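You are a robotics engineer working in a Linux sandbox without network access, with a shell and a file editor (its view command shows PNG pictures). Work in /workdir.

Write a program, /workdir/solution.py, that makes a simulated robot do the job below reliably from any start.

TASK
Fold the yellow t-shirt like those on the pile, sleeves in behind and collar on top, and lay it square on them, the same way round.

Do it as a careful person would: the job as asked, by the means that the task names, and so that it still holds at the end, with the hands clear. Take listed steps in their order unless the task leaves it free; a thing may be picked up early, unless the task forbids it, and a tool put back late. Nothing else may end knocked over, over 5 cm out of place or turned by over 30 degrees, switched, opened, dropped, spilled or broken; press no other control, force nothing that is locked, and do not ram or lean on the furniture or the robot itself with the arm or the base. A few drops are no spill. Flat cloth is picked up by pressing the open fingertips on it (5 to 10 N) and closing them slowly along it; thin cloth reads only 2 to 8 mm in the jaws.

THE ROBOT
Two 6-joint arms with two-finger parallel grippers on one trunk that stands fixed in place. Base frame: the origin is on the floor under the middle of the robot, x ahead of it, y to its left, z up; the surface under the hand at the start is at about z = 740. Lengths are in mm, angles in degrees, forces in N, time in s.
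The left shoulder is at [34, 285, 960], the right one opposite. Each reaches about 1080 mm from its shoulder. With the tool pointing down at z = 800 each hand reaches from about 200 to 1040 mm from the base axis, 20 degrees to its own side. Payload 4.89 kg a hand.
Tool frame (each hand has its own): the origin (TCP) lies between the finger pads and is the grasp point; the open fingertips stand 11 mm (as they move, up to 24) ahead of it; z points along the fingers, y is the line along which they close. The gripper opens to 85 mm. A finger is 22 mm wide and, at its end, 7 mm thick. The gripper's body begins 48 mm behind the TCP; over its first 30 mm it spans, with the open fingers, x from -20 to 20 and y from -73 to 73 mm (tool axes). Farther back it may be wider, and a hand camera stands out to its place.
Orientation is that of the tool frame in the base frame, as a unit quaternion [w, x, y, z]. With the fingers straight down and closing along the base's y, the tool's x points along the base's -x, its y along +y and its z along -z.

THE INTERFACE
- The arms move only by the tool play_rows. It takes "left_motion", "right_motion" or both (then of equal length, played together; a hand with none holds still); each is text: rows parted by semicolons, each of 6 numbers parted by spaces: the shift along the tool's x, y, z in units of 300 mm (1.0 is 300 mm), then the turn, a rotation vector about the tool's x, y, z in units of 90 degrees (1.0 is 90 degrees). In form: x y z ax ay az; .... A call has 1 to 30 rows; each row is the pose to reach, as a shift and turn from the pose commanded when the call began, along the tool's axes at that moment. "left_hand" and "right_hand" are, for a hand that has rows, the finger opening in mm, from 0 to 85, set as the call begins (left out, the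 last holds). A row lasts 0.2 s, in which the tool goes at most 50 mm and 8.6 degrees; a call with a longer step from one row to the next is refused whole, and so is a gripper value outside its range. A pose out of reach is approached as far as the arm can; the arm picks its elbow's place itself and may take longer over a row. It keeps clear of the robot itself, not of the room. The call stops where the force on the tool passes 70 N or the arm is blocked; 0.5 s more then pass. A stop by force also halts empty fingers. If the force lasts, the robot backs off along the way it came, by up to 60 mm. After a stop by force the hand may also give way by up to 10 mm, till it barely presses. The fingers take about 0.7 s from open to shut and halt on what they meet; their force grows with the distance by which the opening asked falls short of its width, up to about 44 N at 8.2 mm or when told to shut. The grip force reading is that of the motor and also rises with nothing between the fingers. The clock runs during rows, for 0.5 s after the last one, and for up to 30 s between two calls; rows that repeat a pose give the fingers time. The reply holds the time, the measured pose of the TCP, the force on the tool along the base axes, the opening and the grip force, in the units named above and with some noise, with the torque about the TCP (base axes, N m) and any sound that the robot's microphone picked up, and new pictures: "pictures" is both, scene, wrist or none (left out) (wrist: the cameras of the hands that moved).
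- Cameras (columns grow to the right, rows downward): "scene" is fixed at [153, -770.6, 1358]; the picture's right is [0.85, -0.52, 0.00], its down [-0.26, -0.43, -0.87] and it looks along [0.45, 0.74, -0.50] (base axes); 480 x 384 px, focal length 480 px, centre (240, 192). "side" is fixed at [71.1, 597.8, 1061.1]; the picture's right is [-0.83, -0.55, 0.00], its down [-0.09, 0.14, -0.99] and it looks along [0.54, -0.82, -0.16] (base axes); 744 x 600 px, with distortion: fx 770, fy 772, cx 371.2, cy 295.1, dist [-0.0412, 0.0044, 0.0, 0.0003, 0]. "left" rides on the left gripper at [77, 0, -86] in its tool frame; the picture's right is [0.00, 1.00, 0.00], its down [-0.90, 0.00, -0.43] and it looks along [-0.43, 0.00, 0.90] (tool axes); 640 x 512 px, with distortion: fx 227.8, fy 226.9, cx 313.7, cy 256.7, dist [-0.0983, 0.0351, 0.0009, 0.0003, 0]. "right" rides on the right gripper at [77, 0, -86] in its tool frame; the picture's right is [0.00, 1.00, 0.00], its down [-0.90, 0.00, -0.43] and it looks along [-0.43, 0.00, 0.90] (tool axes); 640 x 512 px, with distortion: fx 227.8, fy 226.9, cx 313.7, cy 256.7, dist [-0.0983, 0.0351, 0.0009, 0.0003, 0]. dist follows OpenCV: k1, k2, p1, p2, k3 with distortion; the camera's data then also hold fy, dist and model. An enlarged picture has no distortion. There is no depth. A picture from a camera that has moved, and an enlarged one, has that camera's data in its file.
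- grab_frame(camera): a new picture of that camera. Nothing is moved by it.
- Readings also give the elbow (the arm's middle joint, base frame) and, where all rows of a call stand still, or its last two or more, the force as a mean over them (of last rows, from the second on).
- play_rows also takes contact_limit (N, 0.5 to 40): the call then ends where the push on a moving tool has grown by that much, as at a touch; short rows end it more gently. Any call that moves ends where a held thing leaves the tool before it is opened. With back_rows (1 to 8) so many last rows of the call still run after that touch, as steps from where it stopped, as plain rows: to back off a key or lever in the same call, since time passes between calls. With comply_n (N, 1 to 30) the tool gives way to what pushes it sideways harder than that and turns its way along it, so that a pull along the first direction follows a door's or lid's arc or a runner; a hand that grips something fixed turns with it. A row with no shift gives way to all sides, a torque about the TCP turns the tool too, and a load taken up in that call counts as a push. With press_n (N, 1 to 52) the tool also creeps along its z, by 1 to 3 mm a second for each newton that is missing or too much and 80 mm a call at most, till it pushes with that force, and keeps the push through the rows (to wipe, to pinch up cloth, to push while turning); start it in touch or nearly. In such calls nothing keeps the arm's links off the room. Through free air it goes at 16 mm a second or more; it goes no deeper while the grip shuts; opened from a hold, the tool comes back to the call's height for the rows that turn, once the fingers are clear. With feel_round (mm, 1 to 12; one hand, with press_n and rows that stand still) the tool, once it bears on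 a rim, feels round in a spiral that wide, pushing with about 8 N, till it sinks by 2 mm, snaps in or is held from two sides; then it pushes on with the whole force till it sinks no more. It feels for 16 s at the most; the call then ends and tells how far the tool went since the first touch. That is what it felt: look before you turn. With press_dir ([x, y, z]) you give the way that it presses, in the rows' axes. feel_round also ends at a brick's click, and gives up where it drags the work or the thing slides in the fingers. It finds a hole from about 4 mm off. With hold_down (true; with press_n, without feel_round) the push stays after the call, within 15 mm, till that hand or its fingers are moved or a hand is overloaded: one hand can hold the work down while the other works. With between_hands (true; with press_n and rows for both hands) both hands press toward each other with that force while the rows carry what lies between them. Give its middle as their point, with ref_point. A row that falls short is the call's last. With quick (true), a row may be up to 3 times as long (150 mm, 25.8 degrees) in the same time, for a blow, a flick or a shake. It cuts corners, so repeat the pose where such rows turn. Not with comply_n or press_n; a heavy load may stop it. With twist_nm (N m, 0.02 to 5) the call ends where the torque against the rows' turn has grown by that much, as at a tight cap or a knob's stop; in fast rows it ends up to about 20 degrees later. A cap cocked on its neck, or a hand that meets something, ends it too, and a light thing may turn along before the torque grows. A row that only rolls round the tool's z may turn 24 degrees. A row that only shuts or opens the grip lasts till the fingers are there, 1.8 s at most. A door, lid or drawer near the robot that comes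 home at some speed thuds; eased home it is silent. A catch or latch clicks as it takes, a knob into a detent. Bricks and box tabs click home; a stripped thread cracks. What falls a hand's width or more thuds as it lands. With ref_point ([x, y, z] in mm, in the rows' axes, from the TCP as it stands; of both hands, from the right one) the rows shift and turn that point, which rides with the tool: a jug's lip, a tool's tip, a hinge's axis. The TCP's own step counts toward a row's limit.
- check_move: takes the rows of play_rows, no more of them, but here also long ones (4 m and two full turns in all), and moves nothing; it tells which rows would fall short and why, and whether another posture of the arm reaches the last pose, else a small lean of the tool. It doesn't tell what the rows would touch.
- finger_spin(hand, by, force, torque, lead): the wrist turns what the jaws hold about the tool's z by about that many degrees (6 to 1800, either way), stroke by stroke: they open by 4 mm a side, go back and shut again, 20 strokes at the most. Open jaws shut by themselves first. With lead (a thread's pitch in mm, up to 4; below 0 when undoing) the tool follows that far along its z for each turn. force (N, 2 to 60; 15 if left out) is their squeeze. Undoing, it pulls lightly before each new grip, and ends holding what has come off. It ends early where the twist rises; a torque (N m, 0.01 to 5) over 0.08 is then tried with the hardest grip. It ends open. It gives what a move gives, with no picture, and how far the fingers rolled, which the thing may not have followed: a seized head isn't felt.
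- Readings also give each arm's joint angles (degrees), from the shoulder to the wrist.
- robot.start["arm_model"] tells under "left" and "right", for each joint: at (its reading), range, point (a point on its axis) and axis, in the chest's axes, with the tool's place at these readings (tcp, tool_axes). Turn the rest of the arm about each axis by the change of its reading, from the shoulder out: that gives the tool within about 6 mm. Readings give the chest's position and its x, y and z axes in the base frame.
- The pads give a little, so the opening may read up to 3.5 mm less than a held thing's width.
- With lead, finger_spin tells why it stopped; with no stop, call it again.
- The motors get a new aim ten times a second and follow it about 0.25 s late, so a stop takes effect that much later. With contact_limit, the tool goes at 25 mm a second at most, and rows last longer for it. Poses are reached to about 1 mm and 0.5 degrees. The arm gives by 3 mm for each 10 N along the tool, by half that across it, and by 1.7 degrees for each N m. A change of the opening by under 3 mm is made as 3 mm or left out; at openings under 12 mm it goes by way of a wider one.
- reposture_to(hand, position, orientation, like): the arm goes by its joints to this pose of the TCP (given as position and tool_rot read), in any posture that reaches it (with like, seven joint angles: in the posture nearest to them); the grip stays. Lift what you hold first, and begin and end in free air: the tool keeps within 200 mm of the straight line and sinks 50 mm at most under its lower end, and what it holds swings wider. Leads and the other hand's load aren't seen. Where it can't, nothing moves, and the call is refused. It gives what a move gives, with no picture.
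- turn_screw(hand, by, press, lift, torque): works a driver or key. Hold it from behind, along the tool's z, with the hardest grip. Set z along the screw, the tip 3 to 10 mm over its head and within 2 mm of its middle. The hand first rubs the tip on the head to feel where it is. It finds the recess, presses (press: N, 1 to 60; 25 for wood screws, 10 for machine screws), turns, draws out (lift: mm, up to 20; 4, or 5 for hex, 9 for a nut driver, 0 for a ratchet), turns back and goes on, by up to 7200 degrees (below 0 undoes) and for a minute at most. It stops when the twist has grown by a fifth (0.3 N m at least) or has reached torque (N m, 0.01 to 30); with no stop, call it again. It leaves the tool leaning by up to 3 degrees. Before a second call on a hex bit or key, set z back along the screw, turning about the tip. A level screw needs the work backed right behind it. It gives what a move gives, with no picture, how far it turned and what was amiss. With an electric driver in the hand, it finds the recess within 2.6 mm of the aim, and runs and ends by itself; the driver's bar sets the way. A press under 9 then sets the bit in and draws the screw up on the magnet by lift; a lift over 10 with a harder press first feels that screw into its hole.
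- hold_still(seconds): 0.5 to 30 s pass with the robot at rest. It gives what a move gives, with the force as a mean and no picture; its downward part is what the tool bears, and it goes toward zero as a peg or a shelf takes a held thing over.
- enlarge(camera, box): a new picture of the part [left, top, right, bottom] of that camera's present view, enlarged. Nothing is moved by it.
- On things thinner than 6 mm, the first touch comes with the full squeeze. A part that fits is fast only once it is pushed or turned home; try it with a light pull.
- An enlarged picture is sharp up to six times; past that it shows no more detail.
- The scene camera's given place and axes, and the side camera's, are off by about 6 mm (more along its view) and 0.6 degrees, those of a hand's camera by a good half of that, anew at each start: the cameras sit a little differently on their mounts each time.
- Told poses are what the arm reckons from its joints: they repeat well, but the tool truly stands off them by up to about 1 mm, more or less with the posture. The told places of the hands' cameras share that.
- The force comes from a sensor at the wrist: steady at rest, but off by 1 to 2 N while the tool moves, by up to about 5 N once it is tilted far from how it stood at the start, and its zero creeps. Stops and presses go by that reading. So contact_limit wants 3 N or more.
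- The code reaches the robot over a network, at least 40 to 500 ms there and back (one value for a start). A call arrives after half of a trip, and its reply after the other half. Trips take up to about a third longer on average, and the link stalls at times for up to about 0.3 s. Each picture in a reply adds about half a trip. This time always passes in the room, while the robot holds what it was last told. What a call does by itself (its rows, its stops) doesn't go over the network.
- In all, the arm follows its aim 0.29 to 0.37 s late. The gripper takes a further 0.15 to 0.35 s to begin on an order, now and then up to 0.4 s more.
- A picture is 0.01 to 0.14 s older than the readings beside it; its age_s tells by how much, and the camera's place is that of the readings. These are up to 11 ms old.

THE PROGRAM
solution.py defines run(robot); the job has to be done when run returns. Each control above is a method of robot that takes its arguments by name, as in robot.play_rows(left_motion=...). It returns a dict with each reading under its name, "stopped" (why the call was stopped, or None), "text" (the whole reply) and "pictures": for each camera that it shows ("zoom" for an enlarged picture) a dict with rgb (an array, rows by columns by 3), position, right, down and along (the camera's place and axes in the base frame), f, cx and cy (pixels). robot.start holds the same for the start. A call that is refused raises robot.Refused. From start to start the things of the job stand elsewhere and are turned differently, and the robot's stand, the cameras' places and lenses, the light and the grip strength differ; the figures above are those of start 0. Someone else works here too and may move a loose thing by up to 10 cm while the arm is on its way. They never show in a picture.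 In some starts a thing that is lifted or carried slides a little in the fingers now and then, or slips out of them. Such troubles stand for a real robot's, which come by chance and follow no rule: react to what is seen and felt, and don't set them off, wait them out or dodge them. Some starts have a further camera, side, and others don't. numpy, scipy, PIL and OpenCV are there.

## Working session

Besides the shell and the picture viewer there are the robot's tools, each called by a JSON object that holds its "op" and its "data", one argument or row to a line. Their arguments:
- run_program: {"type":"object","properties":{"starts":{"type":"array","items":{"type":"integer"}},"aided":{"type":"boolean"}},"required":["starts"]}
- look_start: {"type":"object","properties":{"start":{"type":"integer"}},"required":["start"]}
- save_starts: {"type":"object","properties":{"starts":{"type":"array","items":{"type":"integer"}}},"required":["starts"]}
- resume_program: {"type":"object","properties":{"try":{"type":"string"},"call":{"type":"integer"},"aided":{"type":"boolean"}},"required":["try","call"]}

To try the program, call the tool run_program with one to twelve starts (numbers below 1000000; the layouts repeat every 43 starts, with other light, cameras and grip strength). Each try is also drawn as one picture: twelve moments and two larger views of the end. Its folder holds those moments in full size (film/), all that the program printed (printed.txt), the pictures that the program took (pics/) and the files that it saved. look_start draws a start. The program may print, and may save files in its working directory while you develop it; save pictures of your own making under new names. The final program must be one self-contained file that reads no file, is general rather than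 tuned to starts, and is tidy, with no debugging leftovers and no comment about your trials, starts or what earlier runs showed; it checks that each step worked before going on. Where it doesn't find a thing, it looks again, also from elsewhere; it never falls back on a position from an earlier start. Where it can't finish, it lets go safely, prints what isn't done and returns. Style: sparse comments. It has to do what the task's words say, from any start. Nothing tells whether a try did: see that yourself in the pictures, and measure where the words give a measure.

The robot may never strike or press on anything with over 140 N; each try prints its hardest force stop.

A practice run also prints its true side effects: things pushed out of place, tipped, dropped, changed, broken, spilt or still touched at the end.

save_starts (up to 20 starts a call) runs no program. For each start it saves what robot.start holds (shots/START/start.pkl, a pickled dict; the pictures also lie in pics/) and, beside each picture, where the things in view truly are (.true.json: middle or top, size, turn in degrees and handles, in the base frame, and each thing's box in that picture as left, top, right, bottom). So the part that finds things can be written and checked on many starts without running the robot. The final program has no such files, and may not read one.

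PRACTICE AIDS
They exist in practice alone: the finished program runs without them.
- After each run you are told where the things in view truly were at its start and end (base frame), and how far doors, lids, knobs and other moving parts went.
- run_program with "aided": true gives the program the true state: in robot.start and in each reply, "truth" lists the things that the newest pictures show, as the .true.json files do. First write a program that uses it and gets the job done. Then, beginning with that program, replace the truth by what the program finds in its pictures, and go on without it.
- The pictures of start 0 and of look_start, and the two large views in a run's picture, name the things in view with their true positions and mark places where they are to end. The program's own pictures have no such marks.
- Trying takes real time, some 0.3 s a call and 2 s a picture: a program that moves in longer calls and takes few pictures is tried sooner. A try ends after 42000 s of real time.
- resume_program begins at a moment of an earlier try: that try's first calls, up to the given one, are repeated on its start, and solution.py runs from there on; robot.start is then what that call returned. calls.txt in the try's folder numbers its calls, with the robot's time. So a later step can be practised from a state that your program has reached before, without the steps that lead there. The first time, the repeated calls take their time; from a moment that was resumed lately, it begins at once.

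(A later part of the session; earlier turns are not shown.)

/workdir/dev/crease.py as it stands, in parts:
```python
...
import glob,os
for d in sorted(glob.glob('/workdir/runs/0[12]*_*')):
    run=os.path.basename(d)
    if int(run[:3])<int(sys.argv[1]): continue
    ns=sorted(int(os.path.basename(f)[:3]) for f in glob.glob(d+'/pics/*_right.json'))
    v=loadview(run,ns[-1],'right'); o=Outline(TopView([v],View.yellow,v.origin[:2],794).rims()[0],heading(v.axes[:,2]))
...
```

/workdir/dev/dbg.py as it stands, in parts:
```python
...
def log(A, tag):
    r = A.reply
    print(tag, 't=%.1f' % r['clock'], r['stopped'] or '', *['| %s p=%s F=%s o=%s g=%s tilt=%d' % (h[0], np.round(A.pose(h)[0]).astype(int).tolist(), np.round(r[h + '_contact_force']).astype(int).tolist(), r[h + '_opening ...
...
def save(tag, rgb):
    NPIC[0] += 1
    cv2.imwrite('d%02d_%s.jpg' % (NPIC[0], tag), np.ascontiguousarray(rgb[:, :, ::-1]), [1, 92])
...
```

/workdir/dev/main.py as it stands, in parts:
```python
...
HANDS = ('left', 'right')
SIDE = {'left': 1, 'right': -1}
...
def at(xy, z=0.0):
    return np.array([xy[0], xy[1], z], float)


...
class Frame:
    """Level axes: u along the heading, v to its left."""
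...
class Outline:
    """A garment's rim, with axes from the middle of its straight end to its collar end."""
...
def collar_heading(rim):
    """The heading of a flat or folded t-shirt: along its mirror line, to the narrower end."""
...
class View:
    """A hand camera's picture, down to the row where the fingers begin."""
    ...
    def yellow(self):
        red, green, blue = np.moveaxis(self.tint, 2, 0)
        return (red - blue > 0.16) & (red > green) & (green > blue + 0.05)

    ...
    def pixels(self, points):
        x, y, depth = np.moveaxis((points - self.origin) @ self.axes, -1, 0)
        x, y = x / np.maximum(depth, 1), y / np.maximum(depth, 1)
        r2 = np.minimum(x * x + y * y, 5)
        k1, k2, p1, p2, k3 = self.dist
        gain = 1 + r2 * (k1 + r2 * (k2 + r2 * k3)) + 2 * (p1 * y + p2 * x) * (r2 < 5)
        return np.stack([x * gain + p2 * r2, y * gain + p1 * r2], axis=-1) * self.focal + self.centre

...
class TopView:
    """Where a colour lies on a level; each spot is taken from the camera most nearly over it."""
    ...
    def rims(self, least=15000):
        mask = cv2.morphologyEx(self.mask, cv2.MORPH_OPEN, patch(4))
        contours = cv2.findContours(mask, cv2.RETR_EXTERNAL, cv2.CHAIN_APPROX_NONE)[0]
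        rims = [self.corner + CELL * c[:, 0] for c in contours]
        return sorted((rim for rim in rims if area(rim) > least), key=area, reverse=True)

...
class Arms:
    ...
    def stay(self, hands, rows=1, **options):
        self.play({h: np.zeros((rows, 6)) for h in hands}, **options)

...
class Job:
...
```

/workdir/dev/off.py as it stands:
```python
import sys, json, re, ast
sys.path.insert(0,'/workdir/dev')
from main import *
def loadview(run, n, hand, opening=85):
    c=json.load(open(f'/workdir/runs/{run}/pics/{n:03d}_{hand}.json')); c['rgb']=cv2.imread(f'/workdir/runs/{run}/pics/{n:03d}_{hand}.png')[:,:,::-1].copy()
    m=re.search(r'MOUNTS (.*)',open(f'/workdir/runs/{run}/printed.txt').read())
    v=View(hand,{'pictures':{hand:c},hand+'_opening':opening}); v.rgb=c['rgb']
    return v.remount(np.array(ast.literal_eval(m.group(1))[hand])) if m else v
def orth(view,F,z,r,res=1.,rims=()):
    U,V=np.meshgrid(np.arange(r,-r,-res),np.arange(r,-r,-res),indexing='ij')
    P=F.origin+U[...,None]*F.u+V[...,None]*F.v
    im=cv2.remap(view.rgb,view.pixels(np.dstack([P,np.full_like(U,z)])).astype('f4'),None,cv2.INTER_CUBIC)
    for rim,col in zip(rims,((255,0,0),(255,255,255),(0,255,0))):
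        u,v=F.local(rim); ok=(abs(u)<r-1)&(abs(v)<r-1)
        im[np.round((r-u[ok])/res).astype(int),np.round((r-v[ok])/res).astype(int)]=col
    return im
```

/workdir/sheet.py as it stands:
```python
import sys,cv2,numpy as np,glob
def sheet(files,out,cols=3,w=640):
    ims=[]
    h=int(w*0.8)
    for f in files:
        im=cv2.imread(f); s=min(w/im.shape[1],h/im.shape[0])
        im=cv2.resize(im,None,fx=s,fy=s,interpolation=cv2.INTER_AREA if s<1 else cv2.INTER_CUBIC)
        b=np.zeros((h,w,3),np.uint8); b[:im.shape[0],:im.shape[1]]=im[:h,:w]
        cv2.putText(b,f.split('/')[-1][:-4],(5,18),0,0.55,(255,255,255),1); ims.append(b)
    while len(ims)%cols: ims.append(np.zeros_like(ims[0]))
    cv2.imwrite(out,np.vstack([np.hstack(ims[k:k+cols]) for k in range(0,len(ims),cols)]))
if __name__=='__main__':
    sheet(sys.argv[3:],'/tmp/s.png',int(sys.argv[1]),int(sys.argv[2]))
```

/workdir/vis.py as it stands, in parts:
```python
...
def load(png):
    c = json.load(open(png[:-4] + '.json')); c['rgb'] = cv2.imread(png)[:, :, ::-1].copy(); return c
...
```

{"op": "run_program", "data": {
  "starts": [12938,12926,12911,12900,12910,12942,12909,12919,12904,12917,12916,12907]
}}

```text
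start 12938: the program ran to its end; ended at 157 s after 50 calls; force stops 0; side effects: none; picture: runs/022_start12938/film.png
truly, at the start (base frame, mm): yellow t-shirt middle [686.0, -101.0, 742.0], its own corners (two of the hem, then the upper outer ends) [[505.0, -322.0, 742.0], [419.0, 0.0, 742.0], [732.0, 173.0, 743.0], [862.0, -315.0, 743.0]], the middle of its top edge [882.0, -48.0, 742.0], 100% lying open; folded blue t-shirt middle [635.0, -582.0, 771.0], turned -72.0 degrees; folded grey t-shirt middle [643.0, -576.0, 750.0], turned -74.0 degrees
truly, at the end (base frame, mm): yellow t-shirt middle [615.0, -586.0, 793.0], its own corners (two of the hem, then the upper outer ends) [[654.0, -514.0, 793.0], [717.0, -619.0, 785.0], [642.0, -530.0, 792.0], [671.0, -602.0, 799.0]], the middle of its top edge [736.0, -547.0, 783.0], 32% lying open; folded blue t-shirt middle [634.0, -582.0, 771.0], turned -72.0 degrees; folded grey t-shirt middle [643.0, -576.0, 750.0], turned -74.0 degrees

start 12926: the program ran to its end; ended at 84 s after 29 calls; force stops 1, the hardest at 86 N; side effects: none; picture: runs/022_start12926/film.png
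truly, at the start (base frame, mm): yellow t-shirt middle [588.0, -32.0, 742.0], its own corners (two of the hem, then the upper outer ends) [[364.0, -209.0, 742.0], [348.0, 124.0, 742.0], [690.0, 226.0, 743.0], [714.0, -278.0, 743.0]], the middle of its top edge [790.0, -22.0, 742.0], 100% lying open; folded blue t-shirt middle [648.0, -449.0, 771.0], turned -116.0 degrees; folded grey t-shirt middle [657.0, -445.0, 750.0], turned -119.0 degrees
truly, at the end (base frame, mm): yellow t-shirt middle [565.0, -35.0, 747.0], its own corners (two of the hem, then the upper outer ends) [[354.0, -67.0, 755.0], [345.0, -16.0, 758.0], [661.0, -85.0, 763.0], [660.0, 8.0, 755.0]], the middle of its top edge [764.0, -25.0, 742.0], 52% lying open; folded blue t-shirt middle [648.0, -449.0, 771.0], turned -116.0 degrees; folded grey t-shirt middle [657.0, -445.0, 750.0], turned -119.0 degrees
Not done: folding the hem up, laying it on the pile, getting it neat on the pile (stopped in row 2 (right hand): the force on the tool passed its limit at 86 N (the readings are from after the stop); the commanded pose is now the measured one).

start 12911: the program ran to its end; ended at 137 s after 49 calls; force stops 0; side effects: none; picture: runs/022_start12911/film.png
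truly, at the start (base frame, mm): yellow t-shirt middle [522.0, -49.0, 742.0], its own corners (two of the hem, then the upper outer ends) [[261.0, -165.0, 742.0], [328.0, 161.0, 742.0], [685.0, 175.0, 743.0], [580.0, -318.0, 741.0]], the middle of its top edge [720.0, -90.0, 742.0], 100% lying open; folded blue t-shirt middle [524.0, -505.0, 771.0], turned -108.0 degrees; folded grey t-shirt middle [534.0, -505.0, 750.0], turned -110.0 degrees
truly, at the end (base frame, mm): yellow t-shirt middle [508.0, -505.0, 794.0], its own corners (two of the hem, then the upper outer ends) [[606.0, -495.0, 790.0], [561.0, -593.0, 786.0], [557.0, -482.0, 796.0], [552.0, -544.0, 799.0]], the middle of its top edge [623.0, -541.0, 783.0], 30% lying open; folded blue t-shirt middle [524.0, -505.0, 771.0], turned -108.0 degrees; folded grey t-shirt middle [534.0, -505.0, 750.0], turned -110.0 degrees

start 12900: the program ran to its end; ended at 139 s after 51 calls; force stops 0; side effects: none; picture: runs/022_start12900/film.png
truly, at the start (base frame, mm): yellow t-shirt middle [496.0, -127.0, 742.0], its own corners (two of the hem, then the upper outer ends) [[254.0, -278.0, 742.0], [276.0, 54.0, 742.0], [627.0, 117.0, 743.0], [594.0, -387.0, 743.0]], the middle of its top edge [698.0, -141.0, 742.0], 100% lying open; folded blue t-shirt middle [363.0, -546.0, 771.0], turned -122.0 degrees; folded grey t-shirt middle [372.0, -543.0, 750.0], turned -124.0 degrees
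truly, at the end (base frame, mm): yellow t-shirt middle [351.0, -535.0, 794.0], its own corners (two of the hem, then the upper outer ends) [[457.0, -544.0, 787.0], [404.0, -610.0, 786.0], [413.0, -517.0, 795.0], [356.0, -595.0, 799.0]], the middle of its top edge [453.0, -590.0, 783.0], 28% lying open; folded blue t-shirt middle [363.0, -546.0, 771.0], turned -122.0 degrees; folded grey t-shirt middle [372.0, -543.0, 750.0], turned -124.0 degrees

start 12910: the program ran to its end; ended at 147 s after 50 calls; force stops 0; side effects: none; picture: runs/022_start12910/film.png
truly, at the start (base frame, mm): yellow t-shirt middle [533.0, -178.0, 742.0], its own corners (two of the hem, then the upper outer ends) [[281.0, -311.0, 742.0], [326.0, 19.0, 742.0], [681.0, 57.0, 743.0], [613.0, -443.0, 743.0]], the middle of its top edge [734.0, -205.0, 742.0], 100% lying open; folded blue t-shirt middle [516.0, -609.0, 771.0], turned -71.0 degrees; folded grey t-shirt middle [524.0, -604.0, 750.0], turned -73.0 degrees
truly, at the end (base frame, mm): yellow t-shirt middle [506.0, -616.0, 794.0], its own corners (two of the hem, then the upper outer ends) [[569.0, -542.0, 787.0], [605.0, -637.0, 785.0], [530.0, -557.0, 795.0], [561.0, -645.0, 799.0]], the middle of its top edge [620.0, -576.0, 783.0], 30% lying open; folded blue t-shirt middle [516.0, -609.0, 771.0], turned -71.0 degrees; folded grey t-shirt middle [524.0, -604.0, 750.0], turned -73.0 degrees

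start 12942: the program ran to its end; ended at 146 s after 48 calls; force stops 0; side effects: none; picture: runs/022_start12942/film.png
truly, at the start (base frame, mm): yellow t-shirt middle [618.0, 34.0, 742.0], its own corners (two of the hem, then the upper outer ends) [[376.0, -117.0, 742.0], [398.0, 215.0, 742.0], [748.0, 278.0, 743.0], [716.0, -226.0, 743.0]], the middle of its top edge [820.0, 20.0, 742.0], 100% lying open; folded blue t-shirt middle [550.0, -468.0, 771.0], turned -110.0 degrees; folded grey t-shirt middle [560.0, -470.0, 750.0], turned -112.0 degrees
truly, at the end (base frame, mm): yellow t-shirt middle [533.0, -462.0, 795.0], its own corners (two of the hem, then the upper outer ends) [[623.0, -454.0, 786.0], [598.0, -517.0, 785.0], [588.0, -425.0, 803.0], [560.0, -517.0, 798.0]], the middle of its top edge [650.0, -501.0, 783.0], 29% lying open; folded blue t-shirt middle [550.0, -468.0, 771.0], turned -110.0 degrees; folded grey t-shirt middle [560.0, -470.0, 750.0], turned -112.0 degrees

start 12909: the program ran to its end; ended at 138 s after 51 calls; force stops 0; side effects: none; picture: runs/022_start12909/film.png
truly, at the start (base frame, mm): yellow t-shirt middle [540.0, -65.0, 742.0], its own corners (two of the hem, then the upper outer ends) [[284.0, -193.0, 742.0], [337.0, 136.0, 742.0], [693.0, 166.0, 743.0], [615.0, -330.0, 741.0]], the middle of its top edge [739.0, -98.0, 742.0], 100% lying open; folded blue t-shirt middle [473.0, -469.0, 771.0], turned -117.0 degrees; folded grey t-shirt middle [481.0, -465.0, 750.0], turned -120.0 degrees
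truly, at the end (base frame, mm): yellow t-shirt middle [464.0, -462.0, 793.0], its own corners (two of the hem, then the upper outer ends) [[579.0, -443.0, 790.0], [523.0, -541.0, 792.0], [508.0, -438.0, 787.0], [509.0, -500.0, 798.0]], the middle of its top edge [564.0, -520.0, 783.0], 31% lying open; folded blue t-shirt middle [473.0, -469.0, 771.0], turned -117.0 degrees; folded grey t-shirt middle [481.0, -465.0, 750.0], turned -120.0 degrees

start 12919: the program ran to its end; ended at 152 s after 51 calls; force stops 0; side effects: none; picture: runs/022_start12919/film.png
truly, at the start (base frame, mm): yellow t-shirt middle [536.0, -22.0, 742.0], its own corners (two of the hem, then the upper outer ends) [[282.0, -151.0, 742.0], [333.0, 178.0, 742.0], [688.0, 210.0, 743.0], [611.0, -289.0, 743.0]], the middle of its top edge [736.0, -53.0, 742.0], 100% lying open; folded blue t-shirt middle [462.0, -532.0, 771.0], turned -99.0 degrees; folded grey t-shirt middle [472.0, -536.0, 750.0], turned -102.0 degrees
truly, at the end (base frame, mm): yellow t-shirt middle [444.0, -526.0, 795.0], its own corners (two of the hem, then the upper outer ends) [[510.0, -510.0, 785.0], [525.0, -606.0, 786.0], [489.0, -492.0, 797.0], [477.0, -575.0, 805.0]], the middle of its top edge [568.0, -547.0, 783.0], 29% lying open; folded blue t-shirt middle [462.0, -532.0, 771.0], turned -99.0 degrees; folded grey t-shirt middle [472.0, -536.0, 750.0], turned -102.0 degrees

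start 12904: the program ran to its end; ended at 162 s after 50 calls; force stops 0; side effects: none; picture: runs/022_start12904/film.png
truly, at the start (base frame, mm): yellow t-shirt middle [546.0, -40.0, 742.0], its own corners (two of the hem, then the upper outer ends) [[333.0, -230.0, 742.0], [298.0, 101.0, 742.0], [633.0, 223.0, 743.0], [687.0, -279.0, 743.0]], the middle of its top edge [747.0, -18.0, 742.0], 100% lying open; folded blue t-shirt middle [404.0, -566.0, 771.0], turned -97.0 degrees; folded grey t-shirt middle [414.0, -569.0, 750.0], turned -99.0 degrees
truly, at the end (base frame, mm): yellow t-shirt middle [395.0, -562.0, 794.0], its own corners (two of the hem, then the upper outer ends) [[491.0, -500.0, 786.0], [470.0, -642.0, 786.0], [436.0, -542.0, 788.0], [451.0, -601.0, 792.0]], the middle of its top edge [515.0, -575.0, 783.0], 31% lying open; folded blue t-shirt middle [404.0, -566.0, 771.0], turned -97.0 degrees; folded grey t-shirt middle [414.0, -569.0, 750.0], turned -99.0 degrees

start 12917: the program ran to its end; ended at 145 s after 49 calls; force stops 0; side effects: none; picture: runs/022_start12917/film.png
truly, at the start (base frame, mm): yellow t-shirt middle [502.0, 41.0, 742.0], its own corners (two of the hem, then the upper outer ends) [[281.0, -139.0, 742.0], [261.0, 193.0, 742.0], [601.0, 300.0, 743.0], [632.0, -204.0, 743.0]], the middle of its top edge [704.0, 53.0, 742.0], 100% lying open; folded blue t-shirt middle [435.0, -502.0, 771.0], turned -113.0 degrees; folded grey t-shirt middle [444.0, -497.0, 750.0], turned -116.0 degrees
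truly, at the end (base frame, mm): yellow t-shirt middle [422.0, -498.0, 793.0], its own corners (two of the hem, then the upper outer ends) [[537.0, -472.0, 788.0], [493.0, -566.0, 790.0], [476.0, -464.0, 790.0], [436.0, -552.0, 795.0]], the middle of its top edge [532.0, -549.0, 783.0], 30% lying open; folded blue t-shirt middle [435.0, -502.0, 771.0], turned -113.0 degrees; folded grey t-shirt middle [444.0, -497.0, 750.0], turned -116.0 degrees

start 12916: the program ran to its end; ended at 139 s after 49 calls; force stops 0; side effects: none; picture: runs/022_start12916/film.png
truly, at the start (base frame, mm): yellow t-shirt middle [566.0, -70.0, 742.0], its own corners (two of the hem, then the upper outer ends) [[324.0, -221.0, 742.0], [345.0, 111.0, 742.0], [696.0, 175.0, 743.0], [664.0, -329.0, 743.0]], the middle of its top edge [768.0, -82.0, 742.0], 100% lying open; folded blue t-shirt middle [365.0, -429.0, 771.0], turned -89.0 degrees; folded grey t-shirt middle [378.0, -420.0, 750.0], turned -92.0 degrees
truly, at the end (base frame, mm): yellow t-shirt middle [344.0, -426.0, 793.0], its own corners (two of the hem, then the upper outer ends) [[427.0, -359.0, 785.0], [450.0, -461.0, 789.0], [371.0, -382.0, 795.0], [381.0, -474.0, 796.0]], the middle of its top edge [464.0, -424.0, 783.0], 29% lying open; folded blue t-shirt middle [365.0, -429.0, 771.0], turned -89.0 degrees; folded grey t-shirt middle [378.0, -420.0, 750.0], turned -92.0 degrees

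start 12907: the program ran to its end; ended at 133 s after 48 calls; force stops 0; side effects: none; picture: runs/022_start12907/film.png
truly, at the start (base frame, mm): yellow t-shirt middle [669.0, -68.0, 742.0], its own corners (two of the hem, then the upper outer ends) [[454.0, -256.0, 742.0], [423.0, 76.0, 742.0], [760.0, 193.0, 743.0], [807.0, -309.0, 743.0]], the middle of its top edge [871.0, -50.0, 742.0], 100% lying open; folded blue t-shirt middle [680.0, -445.0, 771.0], turned -67.0 degrees; folded grey t-shirt middle [688.0, -434.0, 750.0], turned -70.0 degrees
truly, at the end (base frame, mm): yellow t-shirt middle [668.0, -447.0, 794.0], its own corners (two of the hem, then the upper outer ends) [[735.0, -384.0, 788.0], [765.0, -447.0, 787.0], [674.0, -380.0, 799.0], [719.0, -477.0, 797.0]], the middle of its top edge [782.0, -401.0, 783.0], 28% lying open; folded blue t-shirt middle [680.0, -445.0, 771.0], turned -67.0 degrees; folded grey t-shirt middle [688.0, -434.0, 750.0], turned -70.0 degrees
```

```bash
cd /workdir; cat runs/022_start12926/calls.txt | tr '\n' ';' | sed 's/ s play_rows//g'; echo; ls runs/022_start12926/pics runs/022_start12926/film | tr '\n' ' '; echo; grep -E "pinch|press" runs/021_start26/printed.txt | cut -c1-210
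```

```text
1 2.7;2 7.3;3 12.2;4 15.2;5 17.6;6 20.2;7 23.9;8 26.2;9 32.6;10 36.8;11 37.9;12 39.5;13 41.6;14 45.1;15 49.4;16 51.8;17 54.5;18 58.9;19 60.1;20 61.9;21 64.0;22 67.6;23 72.5;24 74.8;25 76.6;26 77.8;27 79.6;28 81.6;29 83.5;
runs/022_start12926/film: 00_0s.png 01_7s.png 02_20s.png 03_26s.png 04_33s.png 05_38s.png 06_52s.png 07_59s.png 08_64s.png 09_72s.png 10_84s.png 11_84s.png  runs/022_start12926/pics: 000_left.json 000_left.png 000_right.json 000_right.png 000_scene.json 000_scene.png 000_side.json 000_side.png 001_left.json 001_left.png 001_right.json 001_right.png 002_left.json 002_left.png 002_right.json 002_right.png 004_left.json 004_left.png 004_right.json 004_right.png 005_left.json 005_left.png 005_right.json 005_right.png 007_left.json 007_left.png 007_right.json 007_right.png 008_left.json 008_left.png 008_right.json 008_right.png 010_left.json 010_left.png 010_right.json 010_right.png 020_left.json 020_left.png 020_right.json 020_right.png 022_left.json 022_left.png 022_right.json 022_right.png 032_left.json 032_left.png 032_right.json 032_right.png 033_left.json 033_left.png 033_right.json 033_right.png 
  fold_side/pinch t=23.1  | l p=[391, -199, 745] F=[0, 0, 1] o=34.4 g=0.1 tilt=7 | r p=[702, -272, 745] F=[0, 0, 0] o=34.4 g=0.1 tilt=2
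  pinch/press t=24.8  | l p=[391, -199, 741] F=[0, 0, 7] o=34.4 g=0.4 tilt=6 | r p=[703, -272, 740] F=[-1, -1, 7] o=34.9 g=0.5 tilt=2
  fold_side/pinch t=26.9  | l p=[391, -199, 742] F=[-1, 2, 10] o=2.1 g=34.8 tilt=6 | r p=[703, -271, 742] F=[0, 1, 8] o=2.3 g=35.1 tilt=2
  fold_side/pinch t=41.8  | l p=[683, 197, 746] F=[0, 0, 1] o=34.0 g=0.0 tilt=2 | r p=[377, 99, 746] F=[-1, 1, 0] o=34.0 g=0.1 tilt=7
  pinch/press t=43.5  | l p=[683, 197, 740] F=[-2, 1, 8] o=34.4 g=0.6 tilt=2 | r p=[376, 100, 741] F=[-2, 0, 10] o=34.4 g=1.7 tilt=7
  fold_side/pinch t=49.6  | l p=[683, 196, 742] F=[-2, -1, 8] o=4.0 g=5.2 tilt=2 | r p=[377, 99, 743] F=[1, 0, 8] o=2.3 g=35.1 tilt=7
  fold_hem/pinch t=65.2  | l p=[356, 25, 750] F=[0, 0, 0] o=31.9 g=0.0 tilt=8 | r p=[366, -116, 749] F=[1, 0, 0] o=31.5 g=0.1 tilt=9
  pinch/press t=67.0  | l p=[358, 24, 742] F=[-1, 1, 7] o=32.3 g=0.5 tilt=8 | r p=[366, -116, 740] F=[-1, -2, 4] o=32.3 g=2.3 tilt=9
  fold_hem/pinch t=68.7  | l p=[358, 24, 743] F=[0, 1, 6] o=3.1 g=34.5 tilt=9 | r p=[366, -115, 743] F=[1, 0, 3] o=3.1 g=34.2 tilt=9
  lift_onto_pile/pinch t=108.6  | l p=[705, -27, 759] F=[-1, 1, 2] o=48.1 g=0.2 tilt=21 | r p=[633, -147, 756] F=[0, 0, 0] o=48.3 g=0.1 tilt=15
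  pinch/press t=110.3  | l p=[701, -29, 747] F=[-1, 1, 2] o=48.1 g=0.1 tilt=21 | r p=[632, -145, 744] F=[1, -4, 9] o=48.7 g=2.0 tilt=14
  pinch/press t=112.0  | l p=[701, -29, 747] F=[1, 2, 7] o=48.3 g=1.0 tilt=20 | r p=[631, -145, 745] F=[0, -3, 8] o=48.7 g=1.1 tilt=14
  lift_onto_pile/pinch t=114.0  | l p=[700, -29, 748] F=[-1, 1, 10] o=6.3 g=34.7 tilt=21 | r p=[631, -143, 747] F=[-2, 1, 10] o=6.7 g=34.9 tilt=15
```

View /workdir/runs/022_start12926/film.png

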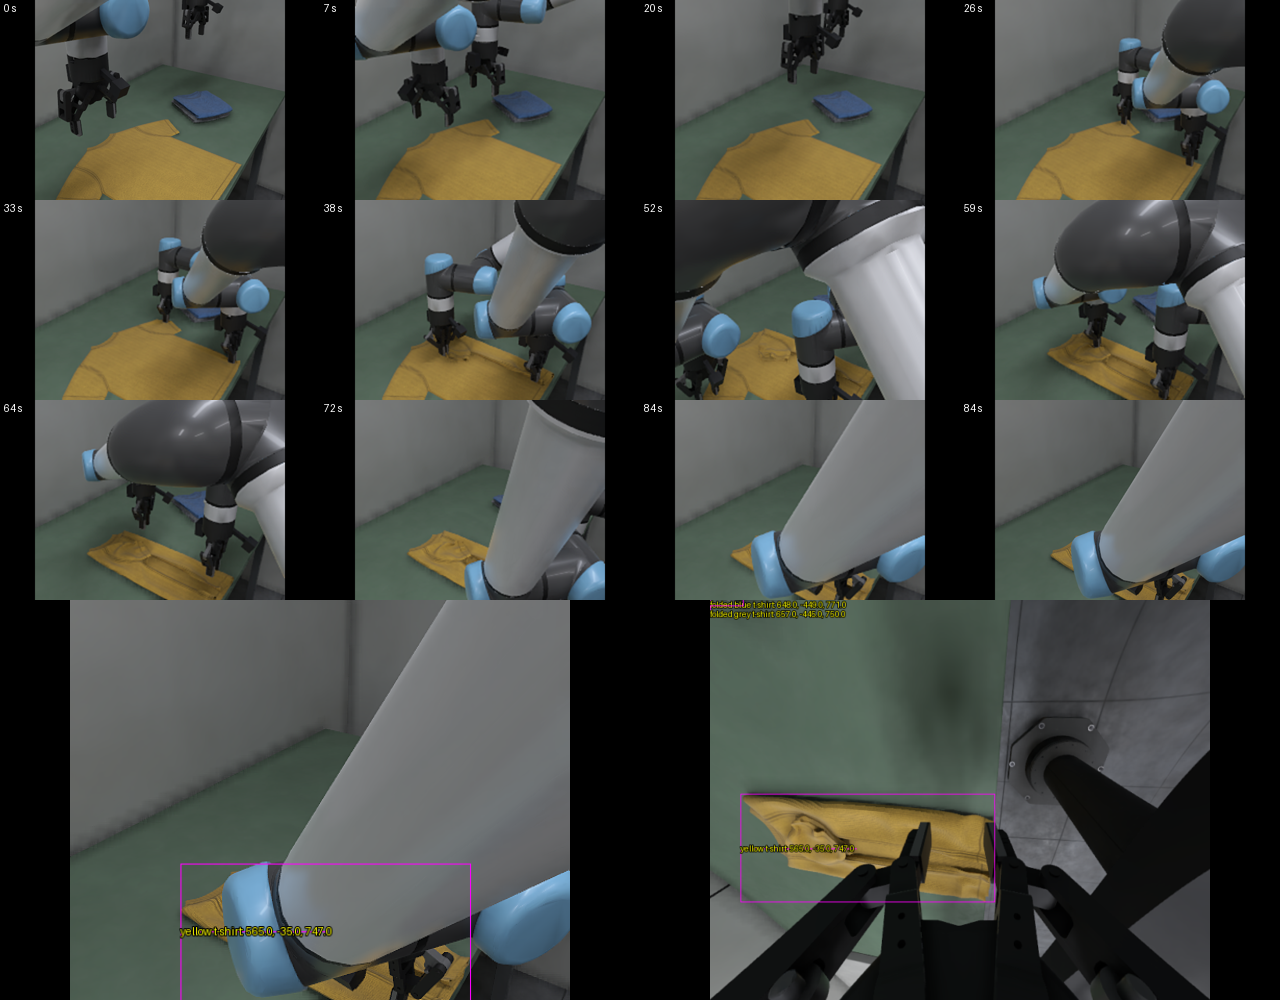

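```bash
cd /workdir/dev && cat > x23.py <<'E'
def run(robot):
    job = Job(robot); a = job.arms
    log(a, 'START'); print(robot.start['text'][:900])
    for h in HANDS: save(h, robot.enlarge(camera=h, box=[200, 200, 440, 392])['pictures']['zoom']['rgb'])
    try: a.stay(HANDS, 3, grip=0, press_n=8.0)
    except Trouble: pass
    print(a.reply['text'][:1200])
    for h in HANDS: save(h, robot.enlarge(camera=h, box=[200, 200, 440, 392])['pictures']['zoom']['rgb'])
E
cat main.py dbg.py x23.py > ../solution.py
```

```text
(no output)
```

{"op": "resume_program", "data": {
  "try": "022_start12926",
  "call": 24,
  "aided": true
}}

```text
start 12926: the program ran to its end; ended at 79 s after 5 calls; force stops 1, the hardest at 74 N; side effects: child tee is still touched; picture: runs/023_start12926/film.png
truly, at the start (base frame, mm): yellow t-shirt middle [588.0, -32.0, 742.0], its own corners (two of the hem, then the upper outer ends) [[364.0, -209.0, 742.0], [348.0, 124.0, 742.0], [690.0, 226.0, 743.0], [714.0, -278.0, 743.0]], the middle of its top edge [790.0, -22.0, 742.0], 100% lying open; folded blue t-shirt middle [648.0, -449.0, 771.0], turned -116.0 degrees; folded grey t-shirt middle [657.0, -445.0, 750.0], turned -119.0 degrees
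truly, at the end (base frame, mm): yellow t-shirt middle [564.0, -36.0, 747.0], its own corners (two of the hem, then the upper outer ends) [[365.0, -68.0, 767.0], [354.0, -14.0, 770.0], [661.0, -85.0, 763.0], [660.0, 8.0, 755.0]], the middle of its top edge [764.0, -25.0, 742.0], 51% lying open; folded blue t-shirt middle [648.0, -449.0, 771.0], turned -116.0 degrees; folded grey t-shirt middle [657.0, -445.0, 750.0], turned -119.0 degrees
START t=74.8  | l p=[357, 26, 742] F=[-2, 2, 9] o=32.1 g=1.1 tilt=8 | r p=[366, -116, 740] F=[-1, 0, 5] o=32.1 g=0.8 tilt=9
clock: 74.8
left_position: [353.9, 27.9, 765.5]
left_tool_rot: [0.072, 0.691, 0.719, 0.024]
left_contact_force: [-1.8, 2.0, 9.1]
left_mean force: [-0.68, 0.99, 3.77]
left_wrist_torque: [0.0, 0.14, -0.01]
left_opening: 32.1
left_grasp_force: 1.1
left_joint angles: [38.2, 24.5, 0.0, 131.0, 163.9, 91.9, -49.6]
left_elbow: [194.0, 305.0, 1347.0]
right_position: [362.3, -118.0, 763.3]
right_tool_rot: [-0.076, 0.722, -0.687, 0.024]
right_contact_force: [-1.4, -0.3, 5.0]
right_mean force: [-0.58, -0.04, 1.23]
right_wrist_torque: [0.02, -0.16, -0.02]
right_opening: 32.1
right_grasp_force: 0.8
right_joint angles: [26.5, 20.1, 0.0, 141.7, 171.0, 89.6, -66.3]
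right_elbow: [187.8, -348.0, 1359.0]
left joints allow a turn about the tool's z of: [120.0, -220.0]
right joints allow a turn about the tool's z of: [240.0, -100.0]
chest position: [-0.3, -0.0, 960.1]
chest axes: [[1.0, 0.0, 0.0002], [0.0, 1.
  <module> t=77.6 stopped in row 2 (right hand): the force on the tool passed its limit at 74 N (the readings are from after the stop); the commanded pose is now the measured one | l p=[358, 26, 743] F=[-1, 0, 2] o=3.6 g=26.8 tilt=8 | r p=[365, -115, 742] F=[-2, -1, 5] o=3.6 g=25.6 tilt=9
clock: 77.6
left_position: [354.3, 27.2, 767.1]
left_tool_rot: [0.072, 0.69, 0.72, 0.022]
left_contact_force: [-0.6, 0.4, 1.7]
left_mean force: [-5.63, -0.08, 10.26]
left_wrist_torque: [-0.04, -0.04, 0.0]
left_opening: 3.6
left_grasp_force: 26.8
left_joint angles: [38.2, 24.3, 0.0, 130.8, 163.5, 91.7, -49.4]
left_elbow: [193.1, 306.0, 1346.9]
right_position: [361.7, -117.0, 766.1]
right_tool_rot: [-0.078, 0.721, -0.689, 0.024]
right_contact_force: [-1.5, -0.6, 5.2]
right_mean force: [-12.14, -1.97, 15.27]
right_wrist_torque: [0.02, -0.11, -0.02]
right_opening: 3.6
right_grasp_force: 25.6
right_joint angles: [26.6, 19.6, 0.0, 141.8, 170.8, 89.6, -65.9]
right_elbow: [184.0, -350.0, 1360.1]
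left joints allow a turn about the tool's z of: [120.0, -220.0]
right joints allow a turn about the tool's z of: [240.0, -110.0]
chest position: [0.1, -0.0, 960.1]
chest axes: [[1.0, 0.0, -0.0002], [0.0, 1.0, 0.0], [0.0002, 0.0, 1.0]]
stops so far: 1, the hardest at 74 N
stopped in row 2 (right hand): the force on the tool passed its limit at 74 N (the readings are from after the stop); the commanded pose is now the measured one
```

```bash
cd /workdir && cp dev/main.py solution.py; python sheet.py 3 600 runs/022_start12926/pics/033_right.png runs/023_start12926/d02_right.jpg runs/023_start12926/d04_right.jpg runs/022_start12926/pics/033_left.png runs/023_start12926/d01_left.jpg runs/023_start12926/d03_left.jpg; grep -l "passed its limit" runs/*/printed.txt | tr '\n' ' '; grep -h "passed its limit" runs/0{0,1}*/printed.txt | cut -c1-130 | head; grep -h "fold_hem/pinch" runs/0{18,21}*/printed.txt | grep -v 'o=3[12]' | cut -c1-150 | head -30
```

```text
runs/022_start12926/printed.txt runs/023_start12926/printed.txt   fold_hem/pinch t=72.1  | l p=[282, -44, 743] F=[1, -1, 7] o=3.1 g=45.2 tilt=9 | r p=[273, -184, 743] F=[0, 0, 6] o=3.1 g=44.7 tilt=5
  fold_hem/pinch t=75.5  | l p=[316, 3, 743] F=[0, 0, 9] o=3.1 g=28.5 tilt=9 | r p=[331, -137, 743] F=[-1, -1, 8] o=3.1 g=28.8 tilt=9
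  fold_hem/pinch t=79.7  | l p=[452, 21, 743] F=[-1, -1, 7] o=3.9 g=22.9 tilt=8 | r p=[518, -113, 743] F=[0, -1, 8] o=3.6 g=22.6 tilt=9
  fold_hem/pinch t=74.5  | l p=[445, -19, 743] F=[0, -1, 9] o=3.7 g=33.0 tilt=9 | r p=[455, -155, 743] F=[-1, -2, 7] o=3.7 g=33.2 tilt=8
  fold_hem/pinch t=73.2  | l p=[319, -80, 743] F=[-2, 1, 8] o=3.1 g=25.3 tilt=9 | r p=[303, -217, 743] F=[2, 0, 9] o=3.6 g=26.2 tilt=4
  fold_hem/pinch t=65.4  | l p=[355, 19, 743] F=[-1, 2, 9] o=3.2 g=22.0 tilt=9 | r p=[381, -112, 744] F=[-1, 1, 9] o=3.6 g=21.8 tilt=9
  fold_hem/pinch t=79.2  | l p=[388, 193, 744] F=[-2, 1, 8] o=3.2 g=43.5 tilt=9 | r p=[446, 61, 743] F=[-2, 0, 9] o=3.2 g=43.4 tilt=9
  fold_hem/pinch t=76.3  | l p=[427, 111, 742] F=[-2, 1, 8] o=2.9 g=34.4 tilt=8 | r p=[481, -26, 743] F=[-1, -1, 8] o=3.2 g=34.6 tilt=9
  fold_hem/pinch t=69.5  | l p=[359, 18, 743] F=[-2, 0, 8] o=3.3 g=43.7 tilt=9 | r p=[371, -114, 743] F=[-1, 1, 7] o=6.3 g=7.6 tilt=9
  fold_hem/pinch t=84.9  | l p=[365, -57, 743] F=[0, 0, 7] o=4.0 g=20.5 tilt=9 | r p=[417, -197, 743] F=[0, -1, 8] o=3.6 g=21.3 tilt=9
  fold_hem/pinch t=76.1  | l p=[321, 82, 743] F=[-2, 1, 9] o=2.8 g=42.9 tilt=9 | r p=[339, -52, 744] F=[0, -1, 8] o=3.2 g=42.9 tilt=9
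  fold_hem/pinch t=66.5  | l p=[435, 183, 744] F=[1, 0, 8] o=2.7 g=32.7 tilt=9 | r p=[390, 43, 743] F=[-1, 1, 8] o=3.1 g=32.5 tilt=9
  fold_hem/pinch t=67.2  | l p=[327, 105, 742] F=[-1, 0, 9] o=2.4 g=31.9 tilt=8 | r p=[350, -43, 743] F=[0, 0, 8] o=3.2 g=31.8 tilt=9
  fold_hem/pinch t=71.0  | l p=[315, -81, 742] F=[0, -1, 8] o=3.3 g=29.9 tilt=9 | r p=[299, -223, 743] F=[2, 0, 9] o=3.7 g=29.8 tilt=3
  fold_hem/pinch t=72.7  | l p=[452, -89, 742] F=[-1, 1, 9] o=2.6 g=39.9 tilt=9 | r p=[493, -233, 742] F=[-2, 0, 8] o=3.3 g=40.1 tilt=9
  fold_hem/pinch t=73.9  | l p=[375, 118, 743] F=[0, 0, 7] o=2.6 g=41.8 tilt=8 | r p=[366, -21, 743] F=[-2, -1, 8] o=2.6 g=42.3 tilt=9
  fold_hem/pinch t=68.7  | l p=[358, 24, 743] F=[0, 1, 6] o=3.1 g=34.5 tilt=9 | r p=[366, -115, 743] F=[1, 0, 3] o=3.1 g=34.2 tilt=9
  fold_hem/pinch t=71.1  | l p=[369, -67, 744] F=[1, 0, 7] o=3.5 g=23.7 tilt=9 | r p=[417, -198, 742] F=[-2, 0, 9] o=3.2 g=23.7 tilt=9
  fold_hem/pinch t=72.8  | l p=[446, -98, 743] F=[0, 0, 7] o=3.6 g=31.1 tilt=8 | r p=[488, -239, 742] F=[-2, -1, 10] o=2.8 g=30.8 tilt=9
  fold_hem/pinch t=71.2  | l p=[454, 9, 743] F=[0, 0, 9] o=3.2 g=23.4 tilt=9 | r p=[522, -117, 743] F=[0, 0, 8] o=3.6 g=22.7 tilt=9
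  fold_hem/pinch t=84.8  | l p=[442, 88, 743] F=[-1, 0, 8] o=3.2 g=33.7 tilt=8 | r p=[460, -53, 743] F=[-2, 0, 7] o=3.2 g=34.6 tilt=9
  fold_hem/pinch t=73.0  | l p=[436, -30, 743] F=[2, -1, 9] o=3.1 g=42.1 tilt=9 | r p=[451, -161, 743] F=[0, -1, 7] o=3.1 g=42.1 tilt=9
  fold_hem/pinch t=70.8  | l p=[452, -99, 743] F=[0, 0, 7] o=3.6 g=30.6 tilt=8 | r p=[494, -233, 743] F=[-2, -1, 6] o=3.2 g=30.4 tilt=9
  fold_hem/pinch t=67.7  | l p=[333, 47, 742] F=[-1, 2, 8] o=2.5 g=40.6 tilt=8 | r p=[311, -90, 743] F=[0, 0, 8] o=4.4 g=41.3 tilt=9
```

View /tmp/s.png

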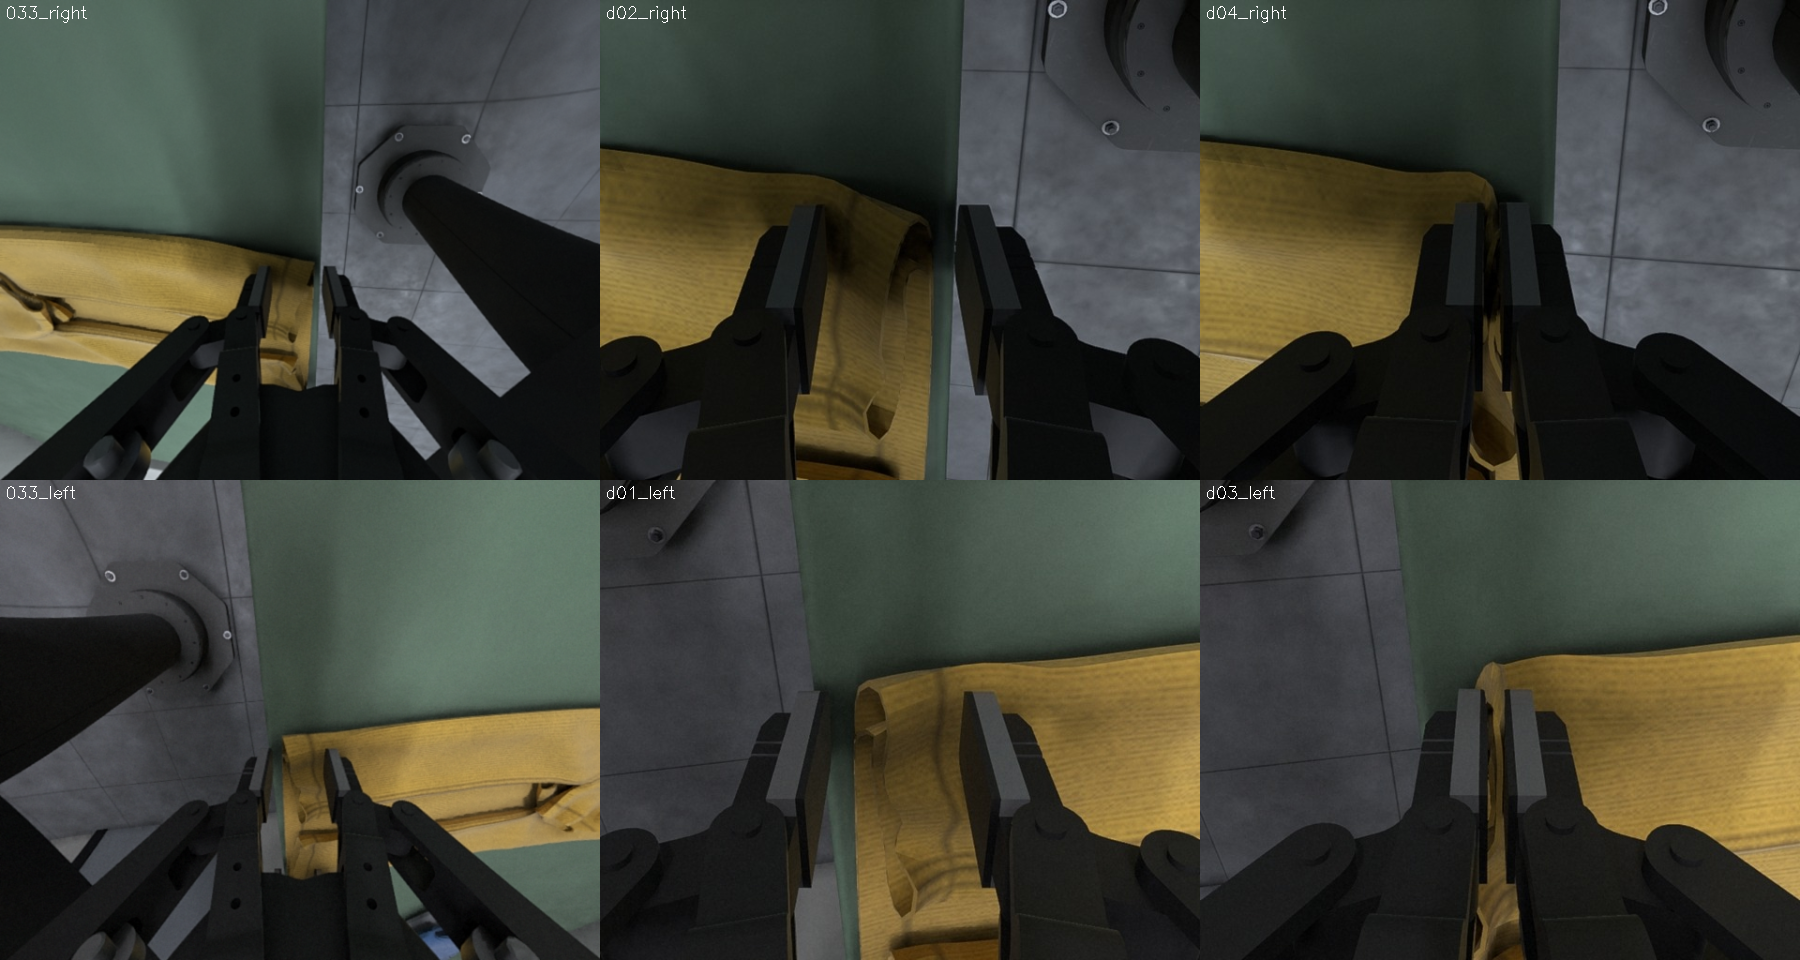

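```bash
cd /workdir/dev && cat > edge.py <<'E'
from off import *
import glob,os
from multiprocessing import Pool
def one(d):
    run=os.path.basename(d); k=int(run.split('start')[1])%43
    try:
        ns=sorted(int(os.path.basename(f)[:3]) for f in glob.glob(d+'/pics/*_right.json'))
        z={n:json.load(open(f'{d}/pics/{n:03d}_right.json'))['position'][2] for n in ns}
        low=[j for j,n in enumerate(ns) if z[n]<900]
        n=ns[low[0]-3]
        V=[loadview(run,n,h) for h in HANDS]; mid=(V[0].origin+V[1].origin)[:2]/2
        rim=TopView(V,View.yellow,mid,743).rims()[0]; o=Outline(rim,collar_heading(rim),0.5)
        prof=[]; ims=[]
        for v in V:
            tb=np.median(v.tint[~v.yellow()],axis=0); dist=np.linalg.norm(v.tint-tb,axis=2)
            P=np.array([at(o.axes(-u,SIDE[v.hand]*72),740) for u in range(0,120)])
            px=v.pixels(P); prof.append(map_coordinates(dist,px.T[::-1],order=1))
        im=orth(V[1],Frame(o.axes(0,0),o.axes.yaw),741,190,1.)[150:300]
        cv2.putText(im,'%d %s'%(k,run),(5,20),0,0.6,(255,255,255),1)
        return k,im,[(int(np.argmax((p>0.045)&(np.arange(120)>7))),round(float(p[-10:].mean()),3)) for p in prof],tb.round(3)
    except Exception as e: return None
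D={}
for d in sorted(glob.glob('/workdir/runs/0[12]*_*')):
    if not d.split('/')[-1].startswith(('023','016')): D[int(d.split('start')[1])%43]=d
R=[r for r in Pool(4).map(one,[D[k] for k in sorted(D)]) if r]
print(' | '.join('%d %s'%(r[0],r[2]) for r in R))
ims=[r[1] for r in R]
while len(ims)%5: ims.append(ims[0]*0)
cv2.imwrite('/tmp/s.png',np.vstack([np.hstack(ims[i:i+5]) for i in range(0,len(ims),5)])[:,:,::-1])
E
python edge.py
```

```text
0 [(47, 0.0), (50, 0.0)] | 1 [(40, 0.0), (0, 0.0)] | 2 [(0, 0.0), (0, 0.0)] | 3 [(0, 0.0), (0, 0.0)] | 4 [(0, 0.0), (0, 0.0)] | 5 [(92, 0.044), (0, 0.001)] | 6 [(0, 0.0), (0, 0.0)] | 7 [(0, 0.0), (0, 0.0)] | 8 [(0, 0.0), (0, 0.0)] | 9 [(0, 0.0), (0, 0.0)] | 10 [(8, 0.0), (0, 0.0)] | 11 [(0, 0.0), (45, 0.0)] | 12 [(0, 0.0), (0, 0.0)] | 13 [(30, 0.0), (21, 0.0)] | 14 [(0, 0.0), (0, 0.0)] | 15 [(0, 0.0), (0, 0.0)] | 16 [(0, 0.0), (0, 0.0)] | 17 [(26, 0.0), (29, 0.0)] | 18 [(52, 0.0), (0, 0.0)] | 19 [(0, 0.0), (0, 0.0)] | 20 [(0, 0.0), (0, 0.0)] | 21 [(0, 0.0), (0, 0.0)] | 22 [(57, 0.0), (0, 0.044)] | 23 [(0, 0.0), (0, 0.0)] | 24 [(114, 0.017), (0, 0.003)] | 26 [(37, 0.0), (60, 0.0)] | 27 [(0, 0.0), (0, 0.0)] | 28 [(0, 0.0), (0, 0.0)] | 29 [(0, 0.0), (0, 0.0)] | 30 [(0, 0.0), (0, 0.0)] | 31 [(0, 0.0), (0, 0.0)] | 32 [(0, 0.0), (0, 0.0)] | 33 [(0, 0.0), (0, 0.0)] | 34 [(0, 0.0), (0, 0.0)] | 35 [(0, 0.0), (0, 0.0)] | 36 [(56, 0.0), (0, 0.0)] | 37 [(0, 0.0), (0, 0.0)] | 38 [(0, 0.0), (0, 0.0)] | 39 [(0, 0.0), (0, 0.0)] | 40 [(28, 0.0), (0, 0.0)] | 41 [(0, 0.0), (57, 0.0)] | 42 [(50, 0.0), (0, 0.0)]
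```

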